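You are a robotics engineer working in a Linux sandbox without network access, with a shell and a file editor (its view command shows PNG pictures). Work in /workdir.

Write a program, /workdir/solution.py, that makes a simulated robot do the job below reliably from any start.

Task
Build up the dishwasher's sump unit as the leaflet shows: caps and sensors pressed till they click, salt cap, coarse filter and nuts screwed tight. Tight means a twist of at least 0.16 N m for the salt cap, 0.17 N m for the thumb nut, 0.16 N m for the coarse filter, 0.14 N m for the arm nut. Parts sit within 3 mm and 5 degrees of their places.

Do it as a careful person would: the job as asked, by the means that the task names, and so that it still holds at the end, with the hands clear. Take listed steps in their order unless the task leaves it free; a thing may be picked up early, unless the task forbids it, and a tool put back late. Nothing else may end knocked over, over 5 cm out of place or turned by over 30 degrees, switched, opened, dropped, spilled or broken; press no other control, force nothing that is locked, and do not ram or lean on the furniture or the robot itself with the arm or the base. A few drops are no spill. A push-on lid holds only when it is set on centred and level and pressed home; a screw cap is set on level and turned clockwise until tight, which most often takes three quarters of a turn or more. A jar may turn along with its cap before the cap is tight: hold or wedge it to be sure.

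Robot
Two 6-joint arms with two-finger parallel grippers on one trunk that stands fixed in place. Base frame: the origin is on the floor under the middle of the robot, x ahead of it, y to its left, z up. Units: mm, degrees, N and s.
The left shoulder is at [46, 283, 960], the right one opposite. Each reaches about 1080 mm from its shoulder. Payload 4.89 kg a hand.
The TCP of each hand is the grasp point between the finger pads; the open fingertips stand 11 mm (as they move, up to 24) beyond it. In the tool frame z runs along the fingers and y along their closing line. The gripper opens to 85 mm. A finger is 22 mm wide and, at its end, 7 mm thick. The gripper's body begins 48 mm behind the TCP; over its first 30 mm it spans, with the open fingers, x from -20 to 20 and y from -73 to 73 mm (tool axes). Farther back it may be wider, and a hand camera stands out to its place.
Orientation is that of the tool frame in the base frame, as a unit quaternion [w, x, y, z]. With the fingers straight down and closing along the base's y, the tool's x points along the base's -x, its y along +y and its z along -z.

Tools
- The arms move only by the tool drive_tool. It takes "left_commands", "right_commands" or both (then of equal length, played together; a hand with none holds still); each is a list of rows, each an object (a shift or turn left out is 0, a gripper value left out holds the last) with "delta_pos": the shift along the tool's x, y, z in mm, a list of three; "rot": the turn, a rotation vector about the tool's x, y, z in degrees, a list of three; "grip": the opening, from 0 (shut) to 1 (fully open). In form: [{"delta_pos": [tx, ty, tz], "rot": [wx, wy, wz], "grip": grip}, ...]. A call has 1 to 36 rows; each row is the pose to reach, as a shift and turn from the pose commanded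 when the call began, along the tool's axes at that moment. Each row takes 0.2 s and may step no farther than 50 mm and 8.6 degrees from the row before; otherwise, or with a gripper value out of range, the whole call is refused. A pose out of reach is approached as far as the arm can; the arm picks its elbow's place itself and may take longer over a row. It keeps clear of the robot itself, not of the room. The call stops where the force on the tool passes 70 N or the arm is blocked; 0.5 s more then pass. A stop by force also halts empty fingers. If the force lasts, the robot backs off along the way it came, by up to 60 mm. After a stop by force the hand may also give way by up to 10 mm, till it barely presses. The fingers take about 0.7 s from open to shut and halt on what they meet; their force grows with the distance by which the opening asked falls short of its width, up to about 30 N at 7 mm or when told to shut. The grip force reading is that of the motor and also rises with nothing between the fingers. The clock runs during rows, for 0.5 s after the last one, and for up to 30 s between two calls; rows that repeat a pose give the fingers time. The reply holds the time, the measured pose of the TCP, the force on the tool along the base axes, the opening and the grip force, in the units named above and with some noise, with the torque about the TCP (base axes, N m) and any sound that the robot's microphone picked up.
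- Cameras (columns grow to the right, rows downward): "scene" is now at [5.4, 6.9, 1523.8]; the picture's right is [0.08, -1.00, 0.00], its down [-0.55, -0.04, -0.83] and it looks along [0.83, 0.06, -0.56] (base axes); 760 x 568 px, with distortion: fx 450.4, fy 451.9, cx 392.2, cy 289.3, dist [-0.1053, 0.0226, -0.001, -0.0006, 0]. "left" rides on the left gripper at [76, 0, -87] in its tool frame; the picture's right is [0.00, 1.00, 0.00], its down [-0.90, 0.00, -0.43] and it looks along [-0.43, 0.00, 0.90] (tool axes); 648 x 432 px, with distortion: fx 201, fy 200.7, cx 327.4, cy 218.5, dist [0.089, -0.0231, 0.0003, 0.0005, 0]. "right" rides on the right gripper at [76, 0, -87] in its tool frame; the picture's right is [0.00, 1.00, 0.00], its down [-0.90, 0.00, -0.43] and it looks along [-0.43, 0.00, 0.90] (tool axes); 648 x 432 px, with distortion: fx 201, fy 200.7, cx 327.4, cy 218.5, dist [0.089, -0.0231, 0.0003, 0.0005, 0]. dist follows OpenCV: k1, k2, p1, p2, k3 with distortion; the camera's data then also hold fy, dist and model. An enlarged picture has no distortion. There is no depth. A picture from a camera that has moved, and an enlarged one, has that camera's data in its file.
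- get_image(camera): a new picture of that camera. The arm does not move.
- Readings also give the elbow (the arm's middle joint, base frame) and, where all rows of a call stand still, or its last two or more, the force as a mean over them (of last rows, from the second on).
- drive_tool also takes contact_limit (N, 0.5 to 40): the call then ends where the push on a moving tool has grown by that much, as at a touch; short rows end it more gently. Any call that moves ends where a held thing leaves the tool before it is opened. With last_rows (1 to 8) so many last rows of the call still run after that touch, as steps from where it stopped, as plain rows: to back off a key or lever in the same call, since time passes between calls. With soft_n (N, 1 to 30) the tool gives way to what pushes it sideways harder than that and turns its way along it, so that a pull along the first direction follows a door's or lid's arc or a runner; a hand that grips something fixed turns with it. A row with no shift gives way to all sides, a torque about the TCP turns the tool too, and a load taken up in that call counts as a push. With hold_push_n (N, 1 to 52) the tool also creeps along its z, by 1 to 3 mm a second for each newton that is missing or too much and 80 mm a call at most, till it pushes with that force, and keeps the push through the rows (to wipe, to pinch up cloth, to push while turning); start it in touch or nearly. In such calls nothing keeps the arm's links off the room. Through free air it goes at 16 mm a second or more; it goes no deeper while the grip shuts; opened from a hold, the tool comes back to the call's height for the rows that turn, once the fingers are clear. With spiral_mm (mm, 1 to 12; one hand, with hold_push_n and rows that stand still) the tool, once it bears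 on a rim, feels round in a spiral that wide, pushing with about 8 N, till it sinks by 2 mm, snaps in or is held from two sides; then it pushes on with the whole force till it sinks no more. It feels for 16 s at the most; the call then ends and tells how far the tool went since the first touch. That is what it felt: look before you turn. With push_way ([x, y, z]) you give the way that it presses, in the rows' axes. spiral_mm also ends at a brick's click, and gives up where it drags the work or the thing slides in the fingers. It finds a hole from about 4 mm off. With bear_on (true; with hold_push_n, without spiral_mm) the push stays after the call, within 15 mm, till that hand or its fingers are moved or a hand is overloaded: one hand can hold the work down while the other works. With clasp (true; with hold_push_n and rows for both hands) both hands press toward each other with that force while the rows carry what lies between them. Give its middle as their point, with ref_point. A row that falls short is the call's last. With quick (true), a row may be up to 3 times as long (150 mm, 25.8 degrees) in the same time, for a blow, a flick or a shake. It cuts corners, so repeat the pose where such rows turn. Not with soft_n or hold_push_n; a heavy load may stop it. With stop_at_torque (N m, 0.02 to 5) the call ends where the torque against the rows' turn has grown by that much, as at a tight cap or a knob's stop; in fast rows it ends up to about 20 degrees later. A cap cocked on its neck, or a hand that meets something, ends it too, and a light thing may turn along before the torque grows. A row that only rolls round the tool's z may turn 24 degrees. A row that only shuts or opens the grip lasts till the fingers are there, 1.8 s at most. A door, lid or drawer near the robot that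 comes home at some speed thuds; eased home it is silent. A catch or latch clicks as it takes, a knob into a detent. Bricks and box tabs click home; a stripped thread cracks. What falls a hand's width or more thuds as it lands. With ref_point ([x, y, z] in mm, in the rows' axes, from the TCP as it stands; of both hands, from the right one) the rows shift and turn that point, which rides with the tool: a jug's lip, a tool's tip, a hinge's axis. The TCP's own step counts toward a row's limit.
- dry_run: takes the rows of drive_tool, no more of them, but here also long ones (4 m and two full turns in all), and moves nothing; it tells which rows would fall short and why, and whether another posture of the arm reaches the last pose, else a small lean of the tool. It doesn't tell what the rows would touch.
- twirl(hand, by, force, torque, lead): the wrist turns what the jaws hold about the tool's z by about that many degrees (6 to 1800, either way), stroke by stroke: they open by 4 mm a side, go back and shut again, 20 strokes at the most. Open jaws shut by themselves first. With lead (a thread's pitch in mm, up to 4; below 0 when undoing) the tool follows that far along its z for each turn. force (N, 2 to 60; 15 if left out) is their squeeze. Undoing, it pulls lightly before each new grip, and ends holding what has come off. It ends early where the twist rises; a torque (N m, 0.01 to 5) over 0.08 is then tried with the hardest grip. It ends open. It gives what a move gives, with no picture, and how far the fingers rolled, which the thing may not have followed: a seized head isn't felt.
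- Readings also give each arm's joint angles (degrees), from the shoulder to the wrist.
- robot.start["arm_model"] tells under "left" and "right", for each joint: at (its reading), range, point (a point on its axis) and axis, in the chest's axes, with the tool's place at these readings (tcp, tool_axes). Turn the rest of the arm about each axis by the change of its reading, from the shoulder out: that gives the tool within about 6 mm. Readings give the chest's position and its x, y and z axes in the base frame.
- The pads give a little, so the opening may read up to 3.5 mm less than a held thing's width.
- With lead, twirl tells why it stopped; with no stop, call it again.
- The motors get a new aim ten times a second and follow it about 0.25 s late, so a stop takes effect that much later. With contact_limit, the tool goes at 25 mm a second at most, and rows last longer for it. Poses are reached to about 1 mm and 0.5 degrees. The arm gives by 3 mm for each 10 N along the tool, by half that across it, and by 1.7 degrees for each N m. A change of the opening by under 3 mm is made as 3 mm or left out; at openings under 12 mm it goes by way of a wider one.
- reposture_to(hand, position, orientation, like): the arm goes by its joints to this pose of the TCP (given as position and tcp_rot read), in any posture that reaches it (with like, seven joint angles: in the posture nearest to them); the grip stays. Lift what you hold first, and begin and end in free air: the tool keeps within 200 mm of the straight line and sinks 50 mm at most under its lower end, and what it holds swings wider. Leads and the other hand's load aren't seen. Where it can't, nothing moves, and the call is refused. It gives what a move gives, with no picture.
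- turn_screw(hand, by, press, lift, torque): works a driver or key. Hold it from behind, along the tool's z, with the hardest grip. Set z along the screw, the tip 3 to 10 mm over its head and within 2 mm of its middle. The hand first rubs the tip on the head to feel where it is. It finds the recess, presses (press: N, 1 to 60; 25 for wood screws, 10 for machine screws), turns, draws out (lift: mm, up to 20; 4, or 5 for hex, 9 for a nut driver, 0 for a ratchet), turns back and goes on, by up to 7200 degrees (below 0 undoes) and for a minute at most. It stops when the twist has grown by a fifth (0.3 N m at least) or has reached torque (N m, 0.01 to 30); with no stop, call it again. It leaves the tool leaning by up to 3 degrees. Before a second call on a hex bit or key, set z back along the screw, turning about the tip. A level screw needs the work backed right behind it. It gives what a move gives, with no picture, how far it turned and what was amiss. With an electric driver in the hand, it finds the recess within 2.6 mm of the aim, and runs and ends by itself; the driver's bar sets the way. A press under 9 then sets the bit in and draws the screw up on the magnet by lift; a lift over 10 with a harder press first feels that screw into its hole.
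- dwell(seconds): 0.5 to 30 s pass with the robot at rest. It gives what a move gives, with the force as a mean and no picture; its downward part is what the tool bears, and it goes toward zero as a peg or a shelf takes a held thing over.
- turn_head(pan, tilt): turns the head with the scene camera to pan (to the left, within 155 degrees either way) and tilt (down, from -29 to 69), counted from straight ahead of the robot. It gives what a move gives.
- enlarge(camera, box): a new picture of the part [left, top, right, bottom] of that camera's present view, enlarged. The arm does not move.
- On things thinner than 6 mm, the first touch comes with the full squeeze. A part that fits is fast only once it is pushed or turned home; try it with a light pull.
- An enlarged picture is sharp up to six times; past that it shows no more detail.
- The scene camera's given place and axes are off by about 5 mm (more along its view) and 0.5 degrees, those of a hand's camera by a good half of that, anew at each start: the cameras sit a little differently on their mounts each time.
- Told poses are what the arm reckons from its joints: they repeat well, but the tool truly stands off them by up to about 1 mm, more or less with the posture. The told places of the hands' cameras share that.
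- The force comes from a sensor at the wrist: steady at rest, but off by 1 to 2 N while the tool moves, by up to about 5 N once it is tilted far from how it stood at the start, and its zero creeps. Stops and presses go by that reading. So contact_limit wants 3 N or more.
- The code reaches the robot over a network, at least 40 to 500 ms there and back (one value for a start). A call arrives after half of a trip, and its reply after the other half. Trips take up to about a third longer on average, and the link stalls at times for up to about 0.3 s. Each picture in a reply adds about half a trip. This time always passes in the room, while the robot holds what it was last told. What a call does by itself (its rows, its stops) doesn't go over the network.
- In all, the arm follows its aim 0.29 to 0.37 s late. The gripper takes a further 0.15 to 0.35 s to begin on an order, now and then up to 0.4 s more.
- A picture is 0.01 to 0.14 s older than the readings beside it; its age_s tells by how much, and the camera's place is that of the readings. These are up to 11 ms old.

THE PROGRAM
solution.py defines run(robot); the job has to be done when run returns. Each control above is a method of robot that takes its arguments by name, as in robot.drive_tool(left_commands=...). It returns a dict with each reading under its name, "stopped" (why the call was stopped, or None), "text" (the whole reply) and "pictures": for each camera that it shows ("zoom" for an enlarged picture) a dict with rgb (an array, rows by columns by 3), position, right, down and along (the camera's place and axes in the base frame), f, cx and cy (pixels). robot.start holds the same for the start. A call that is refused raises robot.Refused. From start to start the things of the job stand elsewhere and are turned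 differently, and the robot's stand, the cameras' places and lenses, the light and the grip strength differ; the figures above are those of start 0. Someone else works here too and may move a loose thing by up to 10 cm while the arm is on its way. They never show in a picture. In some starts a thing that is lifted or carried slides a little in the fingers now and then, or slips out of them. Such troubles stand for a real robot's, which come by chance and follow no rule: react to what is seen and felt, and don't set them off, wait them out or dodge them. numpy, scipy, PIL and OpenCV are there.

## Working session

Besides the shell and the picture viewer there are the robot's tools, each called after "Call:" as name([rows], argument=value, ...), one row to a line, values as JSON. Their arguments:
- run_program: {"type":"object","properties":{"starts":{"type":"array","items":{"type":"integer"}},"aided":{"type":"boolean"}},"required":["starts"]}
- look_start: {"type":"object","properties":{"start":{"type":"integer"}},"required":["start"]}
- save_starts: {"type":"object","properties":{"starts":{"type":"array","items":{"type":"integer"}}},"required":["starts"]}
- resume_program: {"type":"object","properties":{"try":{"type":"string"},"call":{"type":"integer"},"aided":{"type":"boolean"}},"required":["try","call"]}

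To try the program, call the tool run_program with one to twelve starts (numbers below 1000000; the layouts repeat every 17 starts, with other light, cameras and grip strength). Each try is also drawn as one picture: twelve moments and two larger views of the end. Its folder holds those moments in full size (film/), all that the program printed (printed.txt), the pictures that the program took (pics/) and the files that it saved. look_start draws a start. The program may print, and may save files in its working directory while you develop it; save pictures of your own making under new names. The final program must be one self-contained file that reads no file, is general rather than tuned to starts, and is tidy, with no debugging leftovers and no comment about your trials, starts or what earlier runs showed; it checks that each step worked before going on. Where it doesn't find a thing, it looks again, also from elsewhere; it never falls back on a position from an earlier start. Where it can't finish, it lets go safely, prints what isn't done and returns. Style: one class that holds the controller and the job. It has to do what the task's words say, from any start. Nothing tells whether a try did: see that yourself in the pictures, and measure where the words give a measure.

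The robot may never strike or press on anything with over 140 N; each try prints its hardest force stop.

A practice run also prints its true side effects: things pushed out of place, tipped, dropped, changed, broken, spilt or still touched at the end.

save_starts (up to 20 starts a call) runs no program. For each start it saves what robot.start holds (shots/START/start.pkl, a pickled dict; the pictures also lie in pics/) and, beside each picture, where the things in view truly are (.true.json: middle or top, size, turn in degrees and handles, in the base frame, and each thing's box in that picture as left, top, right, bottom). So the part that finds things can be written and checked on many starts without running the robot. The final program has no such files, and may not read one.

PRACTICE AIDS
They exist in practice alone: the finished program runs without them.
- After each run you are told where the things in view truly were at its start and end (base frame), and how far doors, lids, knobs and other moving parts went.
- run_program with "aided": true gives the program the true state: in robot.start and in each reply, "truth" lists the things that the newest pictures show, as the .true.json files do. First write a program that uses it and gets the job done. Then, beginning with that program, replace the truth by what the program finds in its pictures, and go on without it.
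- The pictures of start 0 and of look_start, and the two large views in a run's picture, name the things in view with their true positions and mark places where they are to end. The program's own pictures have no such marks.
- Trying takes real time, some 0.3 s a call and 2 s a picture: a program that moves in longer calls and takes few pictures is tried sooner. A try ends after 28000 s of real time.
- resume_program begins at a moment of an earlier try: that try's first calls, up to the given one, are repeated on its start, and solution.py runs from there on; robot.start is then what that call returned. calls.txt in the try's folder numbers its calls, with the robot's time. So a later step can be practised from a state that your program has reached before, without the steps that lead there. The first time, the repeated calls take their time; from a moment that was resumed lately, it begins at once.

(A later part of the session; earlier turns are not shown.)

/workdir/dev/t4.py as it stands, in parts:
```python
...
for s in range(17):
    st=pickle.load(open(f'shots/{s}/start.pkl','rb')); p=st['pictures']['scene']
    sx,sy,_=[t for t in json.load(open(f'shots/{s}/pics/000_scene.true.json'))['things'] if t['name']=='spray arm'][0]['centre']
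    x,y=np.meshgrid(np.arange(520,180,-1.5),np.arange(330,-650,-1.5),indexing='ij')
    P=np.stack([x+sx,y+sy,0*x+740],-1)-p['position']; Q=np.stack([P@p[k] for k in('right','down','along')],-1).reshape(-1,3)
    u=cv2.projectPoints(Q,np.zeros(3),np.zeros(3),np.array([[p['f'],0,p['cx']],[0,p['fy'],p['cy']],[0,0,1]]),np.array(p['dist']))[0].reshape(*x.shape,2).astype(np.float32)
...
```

View /workdir/pics/a.png

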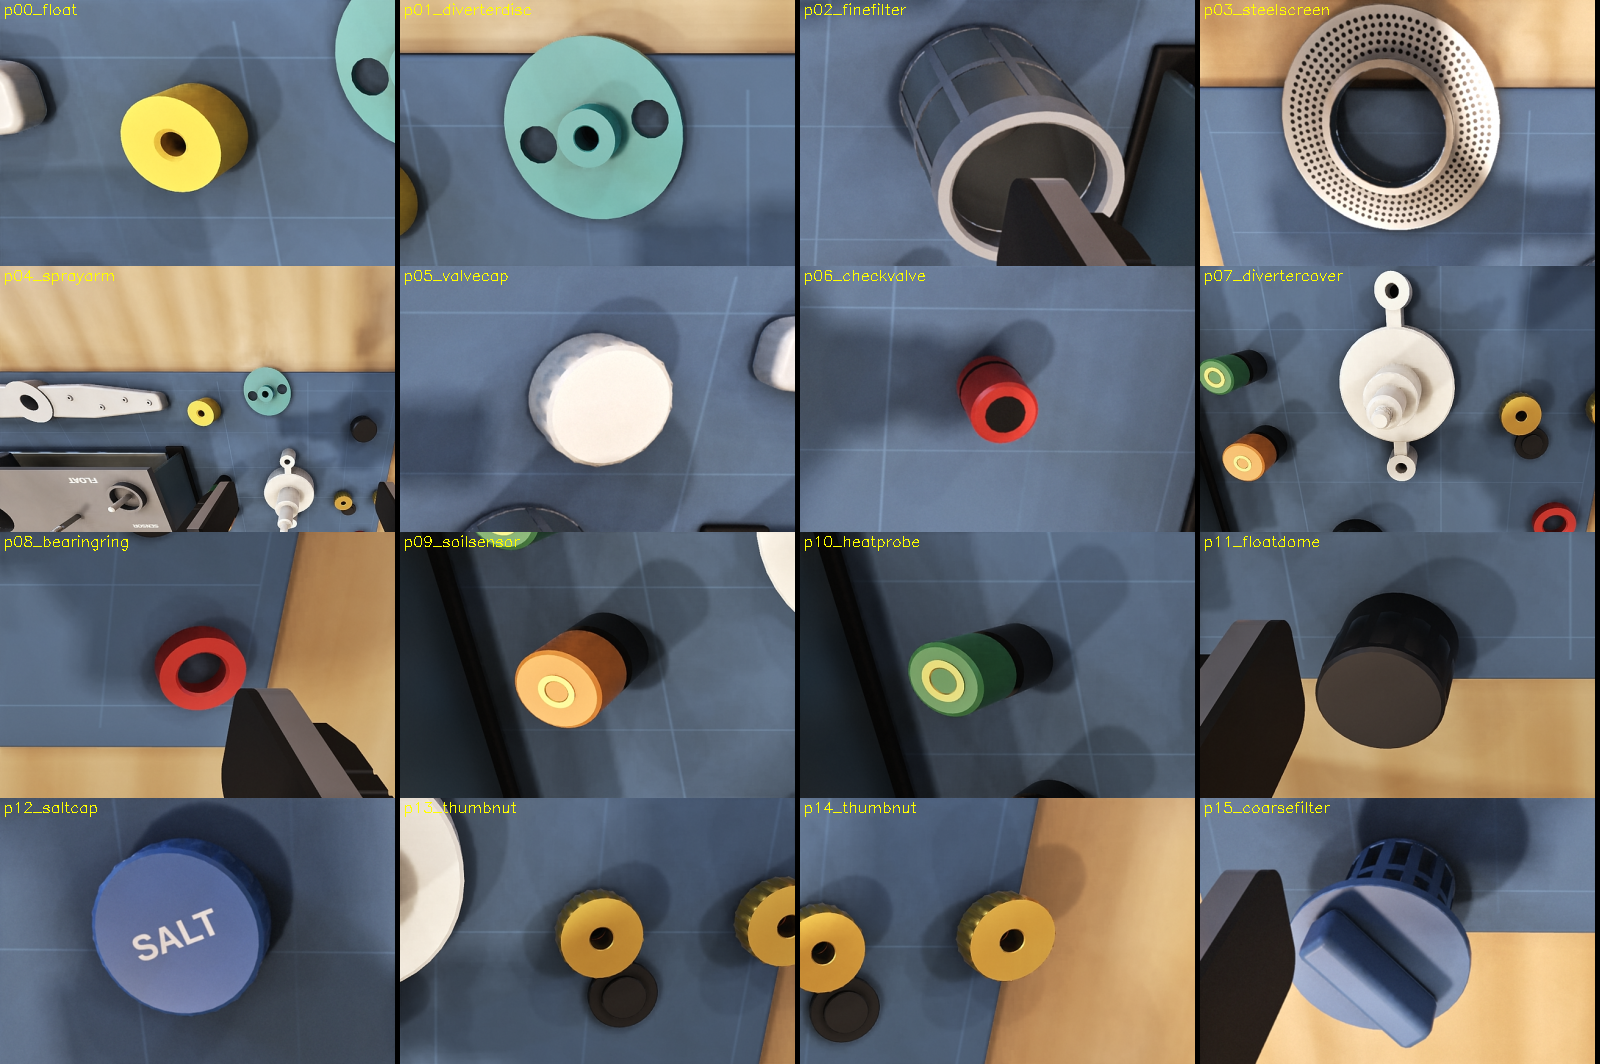

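```bash
mkdir -p /workdir/src; cd /workdir/src
cat > 00_head.py <<'E'
"""Builds up the dishwasher's sump unit in the order of its leaflet.

Lengths are in mm, angles in degrees, and poses are 4 x 4 matrices. A part's frame stands at the
middle of its foot, the sump base's frame at the middle of its top plate.
"""
from types import SimpleNamespace

import cv2
import numpy as np
from numpy.linalg import inv, norm
from scipy.spatial.transform import Rotation

UP = np.array([0.0, 0.0, 1.0])


def frame(position=(0, 0, 0), turn=(0, 0, 0)):
    """The pose at a position, turned by a rotation vector; lists of either give a list of poses."""
    position, turn = np.broadcast_arrays(np.array(position, float), np.radians(turn))
    pose = np.tile(np.eye(4), position.shape[:-1] + (1, 1))
    pose[..., :3, 3] = position
    pose[..., :3, :3] = Rotation.from_rotvec(turn.copy()).as_matrix()
    return pose


def turn_of(pose):
    return np.degrees(Rotation.from_matrix(pose[..., :3, :3]).as_rotvec())


def tilt_of(pose):
    return np.degrees(np.arccos(np.clip(pose[..., 2, 2], -1, 1)))


def yaw_of(pose):
    return np.degrees(np.arctan2(pose[1, 0] - pose[0, 1], pose[0, 0] + pose[1, 1]))


def placed(pose, points):
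    return np.asarray(points) @ np.swapaxes(pose[..., :3, :3], -1, -2) + (
        pose[..., None, :3, 3] if np.ndim(points) > 1 else pose[..., :3, 3])


def unit(vectors):
    return vectors / (norm(vectors, axis=-1, keepdims=True) + 1e-12)


def solid(*tubes, boxes=(), lines=()):
    """A shape of upright tubes (radius, foot, top, bore, x, y), boxes and further straight edges."""
    return SimpleNamespace(tubes=np.array([tuple(tube) + (0,) * (6 - len(tube)) for tube in tubes], float),
                           boxes=np.array(boxes, float).reshape(-1, 6),
                           lines=np.array(lines, float).reshape(-1, 2, 3))


E
cat > 10_data.py <<'E'
def kind(shape, width, hold, depth, fixing='set', key=None, carrier='base'):
    """A kind of part: it is gripped across `width` at the height `hold`, the fingertips up to `depth`
    past that. `key` is the fingers' bearing where it isn't round, `carrier` what it sits on."""
    return SimpleNamespace(shape=shape, width=width, hold=hold, depth=depth, fixing=fixing, key=key, carrier=carrier)


BASE = solid((7.15, 0, 0, 0, -2, 112), (4.12, 0, 0, 0, 60, 112), (25.3, 0, 0, 0, -36, -62),
             (5.37, 0, 0, 0, -4, 42.2), (5.37, 0, 0, 0, 19.65, 28), (5.37, 0, 0, 0, 20.2, 55.7),
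             (17.55, 0, 5.85, 14.5, -66, 110), (3, 0, 21, 0, -66, 110), (3, 0, 10, 0, 12, 42),
             (2.9, 0, 29, 0, -38, 42), (2.9, 0, 29, 0, 62, 42),
             (19, 0, 10.85, 15, 62, -35), (13, 0, 3, 10.35, 62, -108), boxes=[(-98, 98, -140, 140, -4, 0)])
MAT, TABLE = -60.0, -68.0

KINDS = {
    'float': kind(solid((14, 0, 18.8, 3.3)), 28, 13, 5.5),
    'check valve': kind(solid((10, 0, 24.5), (6, 24.5, 24.5)), 20, 20, 4),
    'float dome': kind(solid((21.3, 0, 32.5)), 42.6, 22, 10, 'click'),
    'valve cap': kind(solid((17.5, 0, 18.5)), 35, 11, 7, 'click'),
    'heat probe': kind(solid((9, 22, 40), (4, 0, 22)), 18, 32, 7, 'click'),
    'soil sensor': kind(solid((12, 17, 34.5), (7, 0, 17)), 24, 26.5, 7, 'click'),
    'salt cap': kind(solid((24, 0, 20)), 48, 11, 7, 'screw'),
    'diverter disc': kind(solid((26, 0, 3), (8, 3, 14.5, 3.3), (5.3, 3, 3, 0, 0, 17), (5.3, 3, 3, 0, 0, -17)), 16, 10, 5),
    'diverter cover': kind(solid((33, 0, 19), (14, 19, 47), (8, 47, 69), (3, 69, 82),
                                 (9, 0, 20, 3.4, 50, 0), (9, 0, 20, 3.4, -50, 0)), 28, 36, 10),
    'thumb nut': kind(solid((12, 4, 15, 3.4), (7.5, 0, 4)), 24, 9.5, 6, 'screw'),
    'fine filter': kind(solid((24.9, 0, 58.5, 21)), 50, 55, 3),
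    'steel screen': kind(solid((50, 0, 2, 25.6), (29, 2, 12.5, 25.6)), 58, 8, 4.3),
    'coarse filter': kind(solid((29, 40, 43.5), (17.6, 0, 40), boxes=[(-23.4, 23.4, -6, 6, 43.5, 59)]), 12, 52, 6.5, 'screw', 0),
    'bearing ring': kind(solid((15, 0, 7.8, 8.3)), 30, 4.5, 3, carrier='diverter cover'),
    'spray arm': kind(solid((22, 0, 16.5, 8.2), boxes=[(-13, 13, -140, 140, 0, 12)]), 44, 9, 7, key=90, carrier='diverter cover'),
    'arm nut': kind(solid((14, 0, 18)), 28, 10, 7, 'screw', carrier='diverter cover'),
}

# The leaflet's order, with the place of each part's foot on the base.
STEPS = [
    ('float', -66, 110, 0), ('check valve', 62, -108, -10), ('float dome', -66, 110, 0), ('valve cap', 62, -108, 0),
    ('heat probe', 60, 112, -22), ('soil sensor', -2, 112, -17), ('salt cap', 62, -35, 0),
    ('diverter disc', 12, 42, 0), ('diverter cover', 12, 42, 0), ('thumb nut', 62, 42, 20), ('thumb nut', -38, 42, 20),
    ('fine filter', -36, -62, -50), ('steel screen', -36, -62, 0), ('coarse filter', -36, -62, -27.5),
    ('bearing ring', 12, 42, 47), ('spray arm', 12, 42, 55), ('arm nut', 12, 42, 71),
]

SIDES = {'left': 1, 'right': -1}
DOWN = frame(turn=(0, 180, 0))
CAMERA = frame((76, 0, -87), (0, -25.5, 0)) @ frame(turn=(0, 0, 90))
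OPEN, STRETCH, ROLL = 85.0, 805.0, 168.0


E
cat > 20_arm.py <<'E'
class SumpBuilder:
    """Drives the two arms, finds the parts with the hand cameras and fits them to the base."""

    def __init__(self, robot):
        self.robot = robot
        self.state = robot.start
        self.lens = {hand: robot.start['pictures'][hand] for hand in SIDES}
        self.shoulder = {hand: np.add(robot.start['arm_model'][hand]['point'][0], robot.start['chest position'])
                         for hand in SIDES}
        self.mount = {hand: CAMERA for hand in SIDES}
        self.bias = {hand: np.zeros(3) for hand in SIDES}
        self.drift = {hand: np.zeros(3) for hand in SIDES}
        self.held = {hand: None for hand in SIDES}
        self.sounds = ''
        self.base = None
        self.parts = []

    # ---- Readings and moves

    def call(self, control, **arguments):
        self.state = getattr(self.robot, control)(**arguments)
        self.sounds += self.state['text'].lower()
        return self.state

    def told(self, hand):
        w, x, y, z = self.state[hand + '_tcp_rot']
        return frame(self.state[hand + '_position'], Rotation.from_quat([x, y, z, w]).as_rotvec(degrees=True))

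    def tool(self, hand):
        """The tool's pose in the frame in which the hand's camera sees things."""
        return frame(self.drift[hand] + self.bias[hand]) @ self.told(hand)

    def width(self, hand):
        return self.state[hand + '_width']

    def linkage(self, hand, position, along):
        """The outward axis of the wrist, the arm's lateral axis and the forearm's end for a tool position and axis."""
        wrist = position - 242 * along - self.shoulder[hand]
        heading = np.arctan2(wrist[..., 1], wrist[..., 0]) + SIDES[hand] * np.arcsin(
            134 / np.maximum(np.hypot(wrist[..., 0], wrist[..., 1]), 135))
        lateral = np.stack([-np.sin(heading), np.cos(heading), 0 * heading], -1)
        outward = unit(np.cross(along, lateral))
        return outward, lateral, wrist - 100 * outward + SIDES[hand] * 134 * lateral

    def posture(self, hand, poses):
        """How far the arm is stretched at these poses, and the roll of its wrist."""
        outward, _, forearm = self.linkage(hand, poses[..., :3, 3], poses[..., :3, 2])
        roll = np.arctan2((outward * poses[..., :3, 1]).sum(-1), -(outward * poses[..., :3, 0]).sum(-1))
        return norm(forearm, axis=-1), np.degrees(roll)

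    def reaches(self, hand, poses):
        stretch, roll = self.posture(hand, poses)
        outward, lateral, _ = self.linkage(hand, poses[..., :3, 3], poses[..., :3, 2])
        return ((stretch < STRETCH) & (abs(roll) < ROLL) & (abs((lateral * poses[..., :3, 2]).sum(-1)) < 0.88)
                & (outward[..., 2] > -0.8))

    def within_reach(self, hand, pose):
        """The pose, drawn toward the shoulder as far as the arm needs."""
        while self.posture(hand, pose)[0] > STRETCH:
            pose = frame(3 * unit((self.shoulder[hand] - pose[:3, 3]) * (1, 1, 0))) @ pose
        return pose

    def leg(self, hand, start, end, step=45):
        """Poses a row apart on a straight line, along which the wrist rolls evenly and so stays in its range."""
        rolls = np.radians(self.posture(hand, np.array([start, end]))[1])
        count = max(1, int(np.ceil(norm(end[:3, 3] - start[:3, 3]) / step)))
        while True:
            share = np.linspace(0, 1, count + 1)[:, None]
            position = start[:3, 3] + share * (end[:3, 3] - start[:3, 3])
            along = unit(start[:3, 2] + share * (end[:3, 2] - start[:3, 2]))
            outward = self.linkage(hand, position, along)[0]
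            roll = rolls[0] + share * (rolls[1] - rolls[0])
            across = np.cross(along, outward) * np.sin(roll) - outward * np.cos(roll)
            poses = frame(position)
            poses[:, :3, :3] = np.stack([across, np.cross(along, across), along], -1)
            if norm(turn_of(inv(poses[:-1]) @ poses[1:]), axis=1).max() < 8.2:
                return list(poses[1:])
            count += 1

    def drive(self, hand, poses, opening=None, **options):
        """Plays the poses as rows and tells why the arm stopped short, if it did."""
        start = self.tool(hand)
        while len(poses):
            steps = inv(start) @ np.array(poses[:36])
            turns = turn_of(steps)
            count = np.argmax(np.append(norm(turns, axis=1) > 170, True))
            rows = [{'delta_pos': step[:3, 3].tolist(), 'rot': turn.tolist()} for step, turn in zip(steps, turns[:count])]
            if opening is not None:
                rows = [dict(row, grip=float(np.clip(opening / OPEN, 0, 1))) for row in rows]
            if self.call('drive_tool', **{hand + '_commands': rows}, **options)['stopped']:
                return self.state['stopped']
            start, poses = poses[count - 1], poses[count:]
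        return None

    def move(self, hand, goal, step=45, **options):
        return self.drive(hand, self.leg(hand, self.tool(hand), goal, step), **options)

    def shift(self, hand, vector, step=45, **options):
        start, count = self.tool(hand), max(1, int(np.ceil(norm(vector) / step)))
        return self.drive(hand, frame(np.outer(np.arange(1, count + 1) / count, vector)) @ start, **options)

    def grip(self, hand, opening):
        self.drive(hand, [self.tool(hand)], opening=opening)

    def press(self, hand, force, rows=6, **options):
        """Pushes straight down on the spot."""
        tool = self.tool(hand)
        return self.drive(hand, [tool] * rows, hold_push_n=force, push_way=(-tool[2, :3]).tolist(), **options)

    # ---- Room for the hands

    @staticmethod
    def fingertip(width):
        """How far the fingertips stand beyond the TCP."""
        return np.sqrt(57.5 ** 2 - (width / 2 - 5.7) ** 2) - 33

    def hand_balls(self, width, opening):
        """The gripper as balls (x, y, z, radius), as wide as `opening` and as long as when shut on `width`."""
        tip, half = self.fingertip(width), opening / 2
        finger = [(x, half + 3.75, tip - z, 3.75) for x in (-7.5, -2.5, 2.5, 7.5) for z in (3.75, 9, 15, 22, 30)]
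        finger += [(x, half + 9.5, tip - z, 4) for x in (-6, 0, 6) for z in (10, 17, 24, 32)]
        finger += [(x, half + y, tip - z, 6.5) for x in (-12.5, 0, 12.5) for y, z in ((6, 46), (15, 46), (24, 50))]
        finger += [(x, (half + 20) / 2, tip / 2 - 60, 7) for x in (-13, 13)] + [(x, 14, -76, 8) for x in (-13, 13)]
        finger += [(0, half / 2 + 42, tip / 2 - 63, 13), (0, 58, -80, 13), (0, 12, -61, 14), (0, 26, -80, 16)]
        finger += [(x, 4, z, 11) for x in (76, 88) for z in (-90, -102)] + [(-42, 8, z, 12) for z in (-89, -108)]
        finger += [(26 * np.cos(a), 26 * np.sin(a), -109, 13) for a in np.radians(np.arange(15, 180, 30))]
        body = [(0, 0, -z, 39) for z in (135, 160, 185)] + [(0, 0, -242, 62), (50, 0, -112, 13), (65, 0, -106, 13)]
        return np.array(finger + [(x, -y, z, r) for x, y, z, r in finger] + body)

    @staticmethod
    def hull(shape, gap=7.0):
        """Points on the rims and corners of a shape."""
        points = []
        for radius, foot, top, _, x, y in shape.tubes:
            angles = np.linspace(0, 2 * np.pi, max(6, int(2 * np.pi * radius / gap)), endpoint=False)
            points += [(x + radius * np.cos(a), y + radius * np.sin(a), z) for a in angles
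                       for z in np.linspace(foot, top, 2 + int((top - foot) / gap / 2)) if top > foot]
        for x0, x1, y0, y1, z0, z1 in shape.boxes:
            points += [(x, y, z) for x in np.linspace(x0, x1, 2 + int((x1 - x0) / gap / 2))
                       for y in np.linspace(y0, y1, 2 + int((y1 - y0) / gap / 2)) for z in (z0, z1)]
        return np.array(points)

    def columns(self, shape, pose):
        """A thing as columns (x, y, half length, half width, radius, top) in the base's frame."""
        pose = inv(self.base) @ pose
        if tilt_of(pose) > 5:
            return [(x, y, 0, 0, 2, z + 1) for x, y, z in placed(pose, self.hull(shape))]
        found = []
        for radius, foot, top, _, x, y in shape.tubes[shape.tubes[:, 2] > shape.tubes[:, 1]]:
            x, y, z = placed(pose, (x, y, top))
            found.append((x, y, 0, 0, radius, z))
        if len(shape.boxes) and shape is not BASE:
            corners = placed(pose, self.hull(SimpleNamespace(tubes=(), boxes=shape.boxes)))
            found += [(x, y, 0, 0, 3, z) for x, y, z in corners[1::2]]
        return found

    def obstacles(self, without=None):
        """Table, mat, base, the sensors' holders, the strip where the leaflet stands, and the parts."""
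        found = [(0, 0, 2000, 2000, 0, TABLE), (-47, 5, 164, 405, 0, MAT), (0, 0, 98, 140, 0, 0),
                 (0, 0, 104, 150, 0, MAT + 6), (5, 185, 0, 0, 12, MAT + 17), (-45, 185, 0, 0, 9, MAT + 22),
                 (360, 0, 200, 480, 0, 60), (380, 0, 200, 480, 0, 190)] + self.columns(BASE, self.base)
        for part in self.parts:
            if part is not without and part.pose is not None:
                found += self.columns(part.kind.shape, part.pose)
        return np.array(found)

    def clearance(self, hand, poses, balls, obstacles, most=8.0):
        """The gap around the hand at each pose. Heights are known best, so a gap below counts 2.5 times."""
        outward, lateral, _ = self.linkage(hand, poses[:, :3, 3], poses[:, :3, 2])
        knuckle = poses[:, :3, 3] - 242 * poses[:, :3, 2] - 100 * outward
        centres = np.concatenate([placed(poses, balls[:, :3]), knuckle[:, None],
                                  (knuckle + SIDES[hand] * 127 * lateral)[:, None]], 1)
        points = placed(inv(self.base), centres.reshape(-1, 3)).astype(np.float32)
        radii = np.tile(np.append(balls[:, 3], (62, 62)), len(poses)).astype(np.float32)
        order = np.argsort(points[:, 2] - radii)
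        (x, y, z), radii = points[order].T.copy(), radii[order]
        lowest, gaps = z - radii, np.full(len(z), most, np.float32)
        for cx, cy, length, breadth, radius, top in obstacles.astype(np.float32):
            count = np.searchsorted(lowest, top + most)
            near = np.flatnonzero(abs(y[:count] - cy) < radii[:count] + (breadth + radius + most))
            aside = np.hypot(np.maximum(abs(x[near] - cx) - length, 0), np.maximum(abs(y[near] - cy) - breadth, 0))
            aside, above = np.maximum(aside - radius, 0), np.maximum(z[near] - top, 0)
            distance = np.hypot(aside, above) + 1e-6
            gaps[near] = np.minimum(gaps[near], (distance - radii[near]) * (1 + 1.5 * (above / distance) ** 4))
        gaps[order] = gaps.copy()
        return gaps.reshape(len(poses), -1).min(1)

    def travel(self, hand, goal, opening=None):
        """Goes up, across and down to the goal, as low as leaves room for the hand and what it holds."""
        start, held = self.tool(hand), self.held[hand]
        balls = self.hand_balls(30, max(self.width(hand), opening or 0))
        if held:
            points = placed(inv(held.grasp), self.hull(held.part.kind.shape))
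            balls = np.vstack([balls, np.column_stack([points, np.full(len(points), 2)])])
        obstacles = self.obstacles(held and held.part) if self.base is not None else None
        for height in min(start[2, 3], goal[2, 3]) + np.arange(0, 320, 20):
            rise, fall = (self.within_reach(hand, frame(UP * max(height - pose[2, 3], 0)) @ pose) for pose in (start, goal))
            across = [self.within_reach(hand, pose) for pose in self.leg(hand, rise, fall, 12)]
            if obstacles is None or self.clearance(hand, np.array([rise] + across), balls, obstacles, 30).min() > 20:
                break
        poses = []
        for first, second in ((start, rise), (rise, fall), (fall, goal)):
            if not np.allclose(first, second):
                poses += [self.within_reach(hand, pose) for pose in self.leg(hand, first, second, 40)] + [second]
        if self.drive(hand, poses or [goal], opening=opening):
            raise RuntimeError('the %s hand was stopped on its way' % hand)

    def park(self, hand):
        goal = frame((480, SIDES[hand] * 470, 1080)) @ DOWN
        if norm(self.tool(hand)[:3, 3] - goal[:3, 3]) > 30:
            self.travel(hand, goal)

E
cat > 30_see.py <<'E'
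    # ---- Pictures

    def look(self, hand, point, radius):
        """An enlarged picture of what lies within `radius` of a point."""
        lens = self.lens[hand]
        x, y, depth = placed(inv(self.tool(hand) @ self.mount[hand]), point)
        square = (x * x + y * y) / depth ** 2
        scale = lens['f'] / depth * (1 + lens['dist'][0] * square + lens['dist'][1] * square ** 2)
        size = np.array(lens['rgb'].shape[1::-1], float)
        half = size * np.clip(radius * scale * np.sqrt(1 + square) / size[1], 1 / 12, 0.495)
        middle = np.clip((lens['cx'] + scale * x, lens['cy'] + scale * y), half + 0.1, size - half - 0.1)
        picture = self.call('enlarge', camera=hand, box=np.append(middle - half, middle + half).tolist())['pictures']['zoom']
        axes = Rotation.from_matrix(np.column_stack([picture['right'], picture['down'], picture['along']]))
        tool = frame(picture['position'], axes.as_rotvec(degrees=True)) @ inv(CAMERA)
        self.drift[hand] = tool[:3, 3] - self.told(hand)[:3, 3]
        tool = frame(self.bias[hand]) @ tool
        return SimpleNamespace(image=cv2.GaussianBlur(picture['rgb'].astype(np.float32), (0, 0), 0.8), hand=hand, tool=tool,
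                               camera=tool @ self.mount[hand], f=picture['f'], centre=np.array([picture['cx'], picture['cy']]),
                               width=self.width(hand))

    @staticmethod
    def project(view, points):
        local = (points - view.camera[:3, 3]) @ view.camera[:3, :3]
        depth = np.maximum(local[..., 2], 1)
        return local[..., :2] / depth[..., None] * view.f + view.centre, depth

    @staticmethod
    def hidden(shape, pose, points, eye, skin=0.12):
        """Which points the shape hides from the eye; a `skin` below zero swells the shape."""
        points, eye = placed(inv(pose), points), placed(inv(pose), eye)
        rays = eye - points + 1e-9
        covered = np.zeros(len(points), bool)
        if len(shape.tubes):
            radius, foot, top, bore, x, y = shape.tubes.T
            px, py, pz, (dx, dy, dz) = points[:, :1] - x, points[:, 1:2] - y, points[:, 2:], rays.T[..., None]
            length = dx * dx + dy * dy + 1e-9
            nearest = -(px * dx + py * dy) / length
            miss = (px * px + py * py) / length - nearest ** 2
            outer = np.sqrt(np.maximum((radius - skin) ** 2 / length - miss, 0))
            inner = np.sqrt(np.maximum((bore + skin) ** 2 / length - miss, 0)) * (bore > 0)
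            first, second = (foot + skin - pz) / dz, (top - skin - pz) / dz
            enter = np.maximum(np.maximum(np.minimum(first, second), nearest - outer), 0)
            leave = np.minimum(np.maximum(first, second), nearest + outer)
            covered |= ((top > foot) & (leave > enter) & ((enter < nearest - inner) | (leave > nearest + inner))).any(1)
        if len(shape.boxes):
            first = (shape.boxes[:, 0::2] + skin - points[:, None]) / rays[:, None]
            second = (shape.boxes[:, 1::2] - skin - points[:, None]) / rays[:, None]
            enter, leave = np.minimum(first, second).max(2), np.maximum(first, second).min(2)
            covered |= (np.minimum(leave, 1) > np.maximum(enter, 0)).any(1)
        return covered

    def in_view(self, view, points, others=()):
        """Which points lie in the picture, hidden neither by the fingers nor by other things."""
        tip, half = self.fingertip(view.width), view.width / 2
        finger = ((12.5, half - 0.5, half + 9, tip - 38, tip + 1.5), (15, half + 6, half + 22, tip - 50, tip - 8),
                  (21, half - 2, 75, -80, tip - 36), (21, 0, 45, -80, -46))
        gripper = solid(boxes=[(-x, x, *sorted((side * y0, side * y1)), z0, z1)
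                               for x, y0, y1, z0, z1 in finger for side in (1, -1)])
        pixels, depth = self.project(view, points)
        seen = (depth > 10) & (pixels > 4).all(1) & (pixels < np.array(view.image.shape[1::-1]) - 5).all(1)
        for shape, pose, skin in [(gripper, view.tool, 0)] + [(shape, pose, -1) for shape, pose in others]:
            seen[seen] = ~self.hidden(shape, pose, points[seen], view.camera[:3, 3], skin)
        return seen

    def edges(self, view, shape, pose, others=(), gap=1.5):
        """Points and tangents along the edges of the shape that the picture shows."""
        eye = placed(inv(pose), view.camera[:3, 3])
        points, tangents, lines = [], [], list(shape.lines)
        for radius, foot, top, bore, x, y in shape.tubes:
            rims = [(radius, top)] + [(radius, foot)] * bool(top > foot) + [(bore, top if eye[2] > foot else foot)] * bool(bore)
            for size, z in rims:
                angles = np.linspace(0, 2 * np.pi, int(np.clip(2 * np.pi * size / gap, 16, 72)), endpoint=False)
                cos, sin = np.cos(angles), np.sin(angles)
                points.append(np.column_stack([x + size * cos, y + size * sin, np.full(len(cos), z)]))
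                tangents.append(np.column_stack([-sin, cos, 0 * cos]))
            distance = np.hypot(eye[0] - x, eye[1] - y)
            if distance > radius:
                for angle in np.arctan2(eye[1] - y, eye[0] - x) + np.arccos(radius / distance) * np.array([1, -1]):
                    lines.append(np.array([(x + radius * np.cos(angle), y + radius * np.sin(angle), z) for z in (foot, top)]))
        for box in shape.boxes if not len(shape.lines) else ():
            corners = np.array([(x, y, z) for x in box[:2] for y in box[2:4] for z in box[4:]])
            lines += [corners[[i, i + bit]] for bit in (1, 2, 4) for i in range(8) if not i & bit]
        for start, end in lines:
            count = int(min(norm(end - start) / gap, 40))
            points.append(start + np.outer((np.arange(count) + 0.5) / max(count, 1), end - start))
            tangents.append(np.tile(unit(end - start), (count, 1)))
        points, tangents = placed(pose, np.vstack(points)), np.vstack(tangents) @ pose[:3, :3].T
        seen = ~self.hidden(shape, pose, points, view.camera[:3, 3])
        seen[seen] = self.in_view(view, points[seen], others)
        return points[seen], tangents[seen]

    def match(self, view, points, tangents, reach):
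        """For each edge point: how far off the picture's edge lies, how clear it is, and the way in which that counts."""
        pixels, depth = self.project(view, points)
        along = unit(self.project(view, points + 0.01 * tangents)[0] - pixels)
        across, scale = along[:, ::-1] * (1, -1), view.f / depth
        step, ticks = np.maximum(reach * scale / 12, 0.4)[:, None], np.arange(-13, 14)
        profile = 0
        for side in (-1, 0, 1):
            where = (pixels + side * along * np.maximum(step, 1.5))[:, None] + across[:, None] * (step * ticks)[..., None]
            profile += cv2.remap(view.image, where.astype(np.float32), None, cv2.INTER_LINEAR, borderMode=cv2.BORDER_REPLICATE) / 3
        slope = norm(profile[:, 2:] - profile[:, :-2], axis=2) / np.minimum(2 * step, 3)
        slope /= np.sqrt(profile.mean((1, 2)))[:, None] + 3
        merit = (slope[:, 1:-1] >= slope[:, 2:]) & (slope[:, 1:-1] > slope[:, :-2])
        merit = merit * np.sqrt(slope[:, 1:-1]) * np.exp(-0.5 * (ticks[2:-2] / 7.2) ** 2)
        index, best = np.arange(len(points)), merit.argmax(1)
        before, peak, after = (slope[index, best + k] for k in range(3))
        found = merit[index, best] > 0
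        offsets = ticks[2:-2][best] + found * 0.5 * (before - after) / np.minimum(before - 2 * peak + after, -1e-6)
        ways = np.column_stack([across, -(across * (pixels - view.centre)).sum(1) / view.f]) @ view.camera[:3, :3].T
        return offsets * step[:, 0] / scale, found * peak ** 2 / (peak ** 2 + 0.04), ways

    def fit(self, views, shape, pose, slack, others=(), reaches=(3, 3, 2, 1.5, 1, 1), about=None):
        """Lays the shape's edges on those in the pictures; gives its pose and the share of the edges that were found.

        `slack` tells how far the pose may be off, along and about the axes of the frame `about`."""
        about = frame(placed(pose, (0, 0, shape.tubes[:, 2].max() / 2))) if about is None else about
        first, change, score = pose, np.zeros(6), 0.0
        stiffness = 1 / (np.array(slack) * np.repeat((1, np.pi / 180), 3) + 1e-6) ** 2
        for reach in reaches:
            normal, pull, hits = np.diag(stiffness), -stiffness * change, []
            for view in views:
                points, tangents = self.edges(view, shape, pose, others)
                if len(points):
                    offsets, weights, ways = self.match(view, points, tangents, reach)
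                    hits += list(weights * np.exp(-(offsets / 0.6) ** 2))
                    weights = weights / (1 + (4 * offsets / reach) ** 2) / (0.6 * reach) ** 2
                    rows = np.hstack([ways @ about[:3, :3], np.cross(points - about[:3, 3], ways) @ about[:3, :3]])
                    normal, pull = normal + rows.T @ (rows * weights[:, None]), pull + rows.T @ (offsets * weights)
            change += np.linalg.solve(normal, pull)
            pose = about @ frame(change[:3], np.degrees(change[3:])) @ inv(about) @ first
            score = sum(hits) / (len(hits) + 5)
        return pose, score

    def calibrate(self, hand):
        """Finds how the hand's camera sits on its mount, by fitting the base in pictures from several sides."""
        views = []
        for lean, bearing, back, height in ((0, 0, 90, 150), (0, 65, 70, 110), (25, 0, 20, 110), (0, -65, 70, 110)):
            spot = self.base[:3, 3] + (-back, SIDES[hand] * 20, height)
            pose = frame(spot, (0, 0, bearing - SIDES[hand] * 15)) @ frame(turn=(0, -lean, 0)) @ DOWN
            self.travel(hand, self.within_reach(hand, pose))
            views += [self.look(hand, placed(self.base, point), 75) for point in ((0, 75, 0), (10, -65, 0))]
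        base, change = self.base, np.zeros(12)
        stiffness = 1 / np.array([10, 10, 3, 0.003, 0.003, 0.05, 3, 3, 3, 0.007, 0.007, 0.007]) ** 2
        for reach in (8, 6, 6, 5, 4, 3, 3, 2, 2, 1.5, 1.5, 1, 1, 1):
            normal, pull = np.diag(stiffness), -stiffness * change
            for view in views:
                view.camera = view.tool @ self.mount[hand]
                points, tangents = self.edges(view, BASE, base)
                if len(points):
                    offsets, weights, ways = self.match(view, points, tangents, reach)
                    weights = weights / (1 + (4 * offsets / reach) ** 2) / (0.6 * reach) ** 2
                    axes = view.camera[:3, :3]
                    rows = np.hstack([ways, np.cross(points - base[:3, 3], ways),
                                      -ways @ axes, -np.cross(points - view.camera[:3, 3], ways) @ axes])
                    normal, pull = normal + rows.T @ (rows * weights[:, None]), pull + rows.T @ (offsets * weights)
            change += np.linalg.solve(normal, pull)
            base = frame(self.base[:3, 3] + change[:3], np.degrees(change[3:6])) @ frame(turn=turn_of(self.base))
            self.mount[hand] = CAMERA @ frame(change[6:9], np.degrees(change[9:]))
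        return base, self.fit(views, BASE, base, np.zeros(6), reaches=(1,))[1]

E
cat > 40_plan.py <<'E'
    # ---- Grasps

    def grasps(self, kind, leans):
        """All grasps of a kind of part, as tool poses in its frame, indexed by lean, depth and bearing."""
        bearings = np.arange(0, 360, 10) if kind.key is None else kind.key + np.array([0, 180])
        depths = kind.depth * np.array([1, 0.65, 0.3])
        return (frame(UP * kind.hold, np.outer(bearings, UP))
                @ frame(turn=np.outer(leans, (0, -1, 0)))[:, None, None] @ DOWN
                @ frame(np.outer(depths - self.fingertip(kind.width), UP))[:, None])

    def room(self, hand, kind, poses, obstacles, rise):
        """The gap around the open hand at each pose; below zero where it can't come down to it from `rise` above."""
        flat = poses.reshape(-1, 4, 4)
        usable = self.reaches(hand, flat) & self.reaches(hand, frame(UP * rise) @ flat) & (flat[:, 2, 2] < -0.3)
        gaps = np.full(len(flat), -99.0)
        if usable.any():
            gaps[usable] = self.clearance(hand, flat[usable], self.hand_balls(kind.width, kind.width + 10), obstacles)
        return gaps.reshape(poses.shape[:-2])

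    def plan(self, part, goal, keyed, rise, leans=np.arange(-70, 71, 10)):
        """The best hand and grasp for bringing a part to the goal, which may be turned about its axis unless `keyed`."""
        kind, best = part.kind, None
        grasps, obstacles = self.grasps(kind, leans), self.obstacles(part)
        takes, puts = part.pose @ grasps, goal @ grasps
        for hand in SIDES:
            merits = []
            for poses, height in ((takes, 50), (puts, rise)):
                gaps = self.room(hand, kind, poses, obstacles, height)
                stretch, roll = self.posture(hand, poses)
                merits.append(np.where(gaps > 2.5, np.minimum(gaps, 6), -99) - abs(roll) / 400
                              - np.maximum(stretch - 770, 0) / 50 - (180 - tilt_of(poses)) / 40)
            count = grasps.shape[2]
            turns = [0, count // 2] if keyed or kind.key is not None else range(count)
            total = np.stack([merits[0] + np.roll(merits[1], -turn, 2) for turn in turns], -1)
            total -= (np.where(leans > 0, leans / 25, -leans / 100)[:, None] + np.array([0, 1, 2.5]))[..., None, None]
            lean, depth, bearing, turn = np.unravel_index(total.argmax(), total.shape)
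            if total.max() > (best.merit if best else -50):
                grasp = grasps[lean, depth, bearing]
                best = SimpleNamespace(hand=hand, part=part, grasp=grasp, merit=total.max(), lean=leans[lean],
                                       goal=puts[lean, depth, (bearing + turns[turn]) % count] @ inv(grasp))
        return best

E

```

```text
(no output)
```

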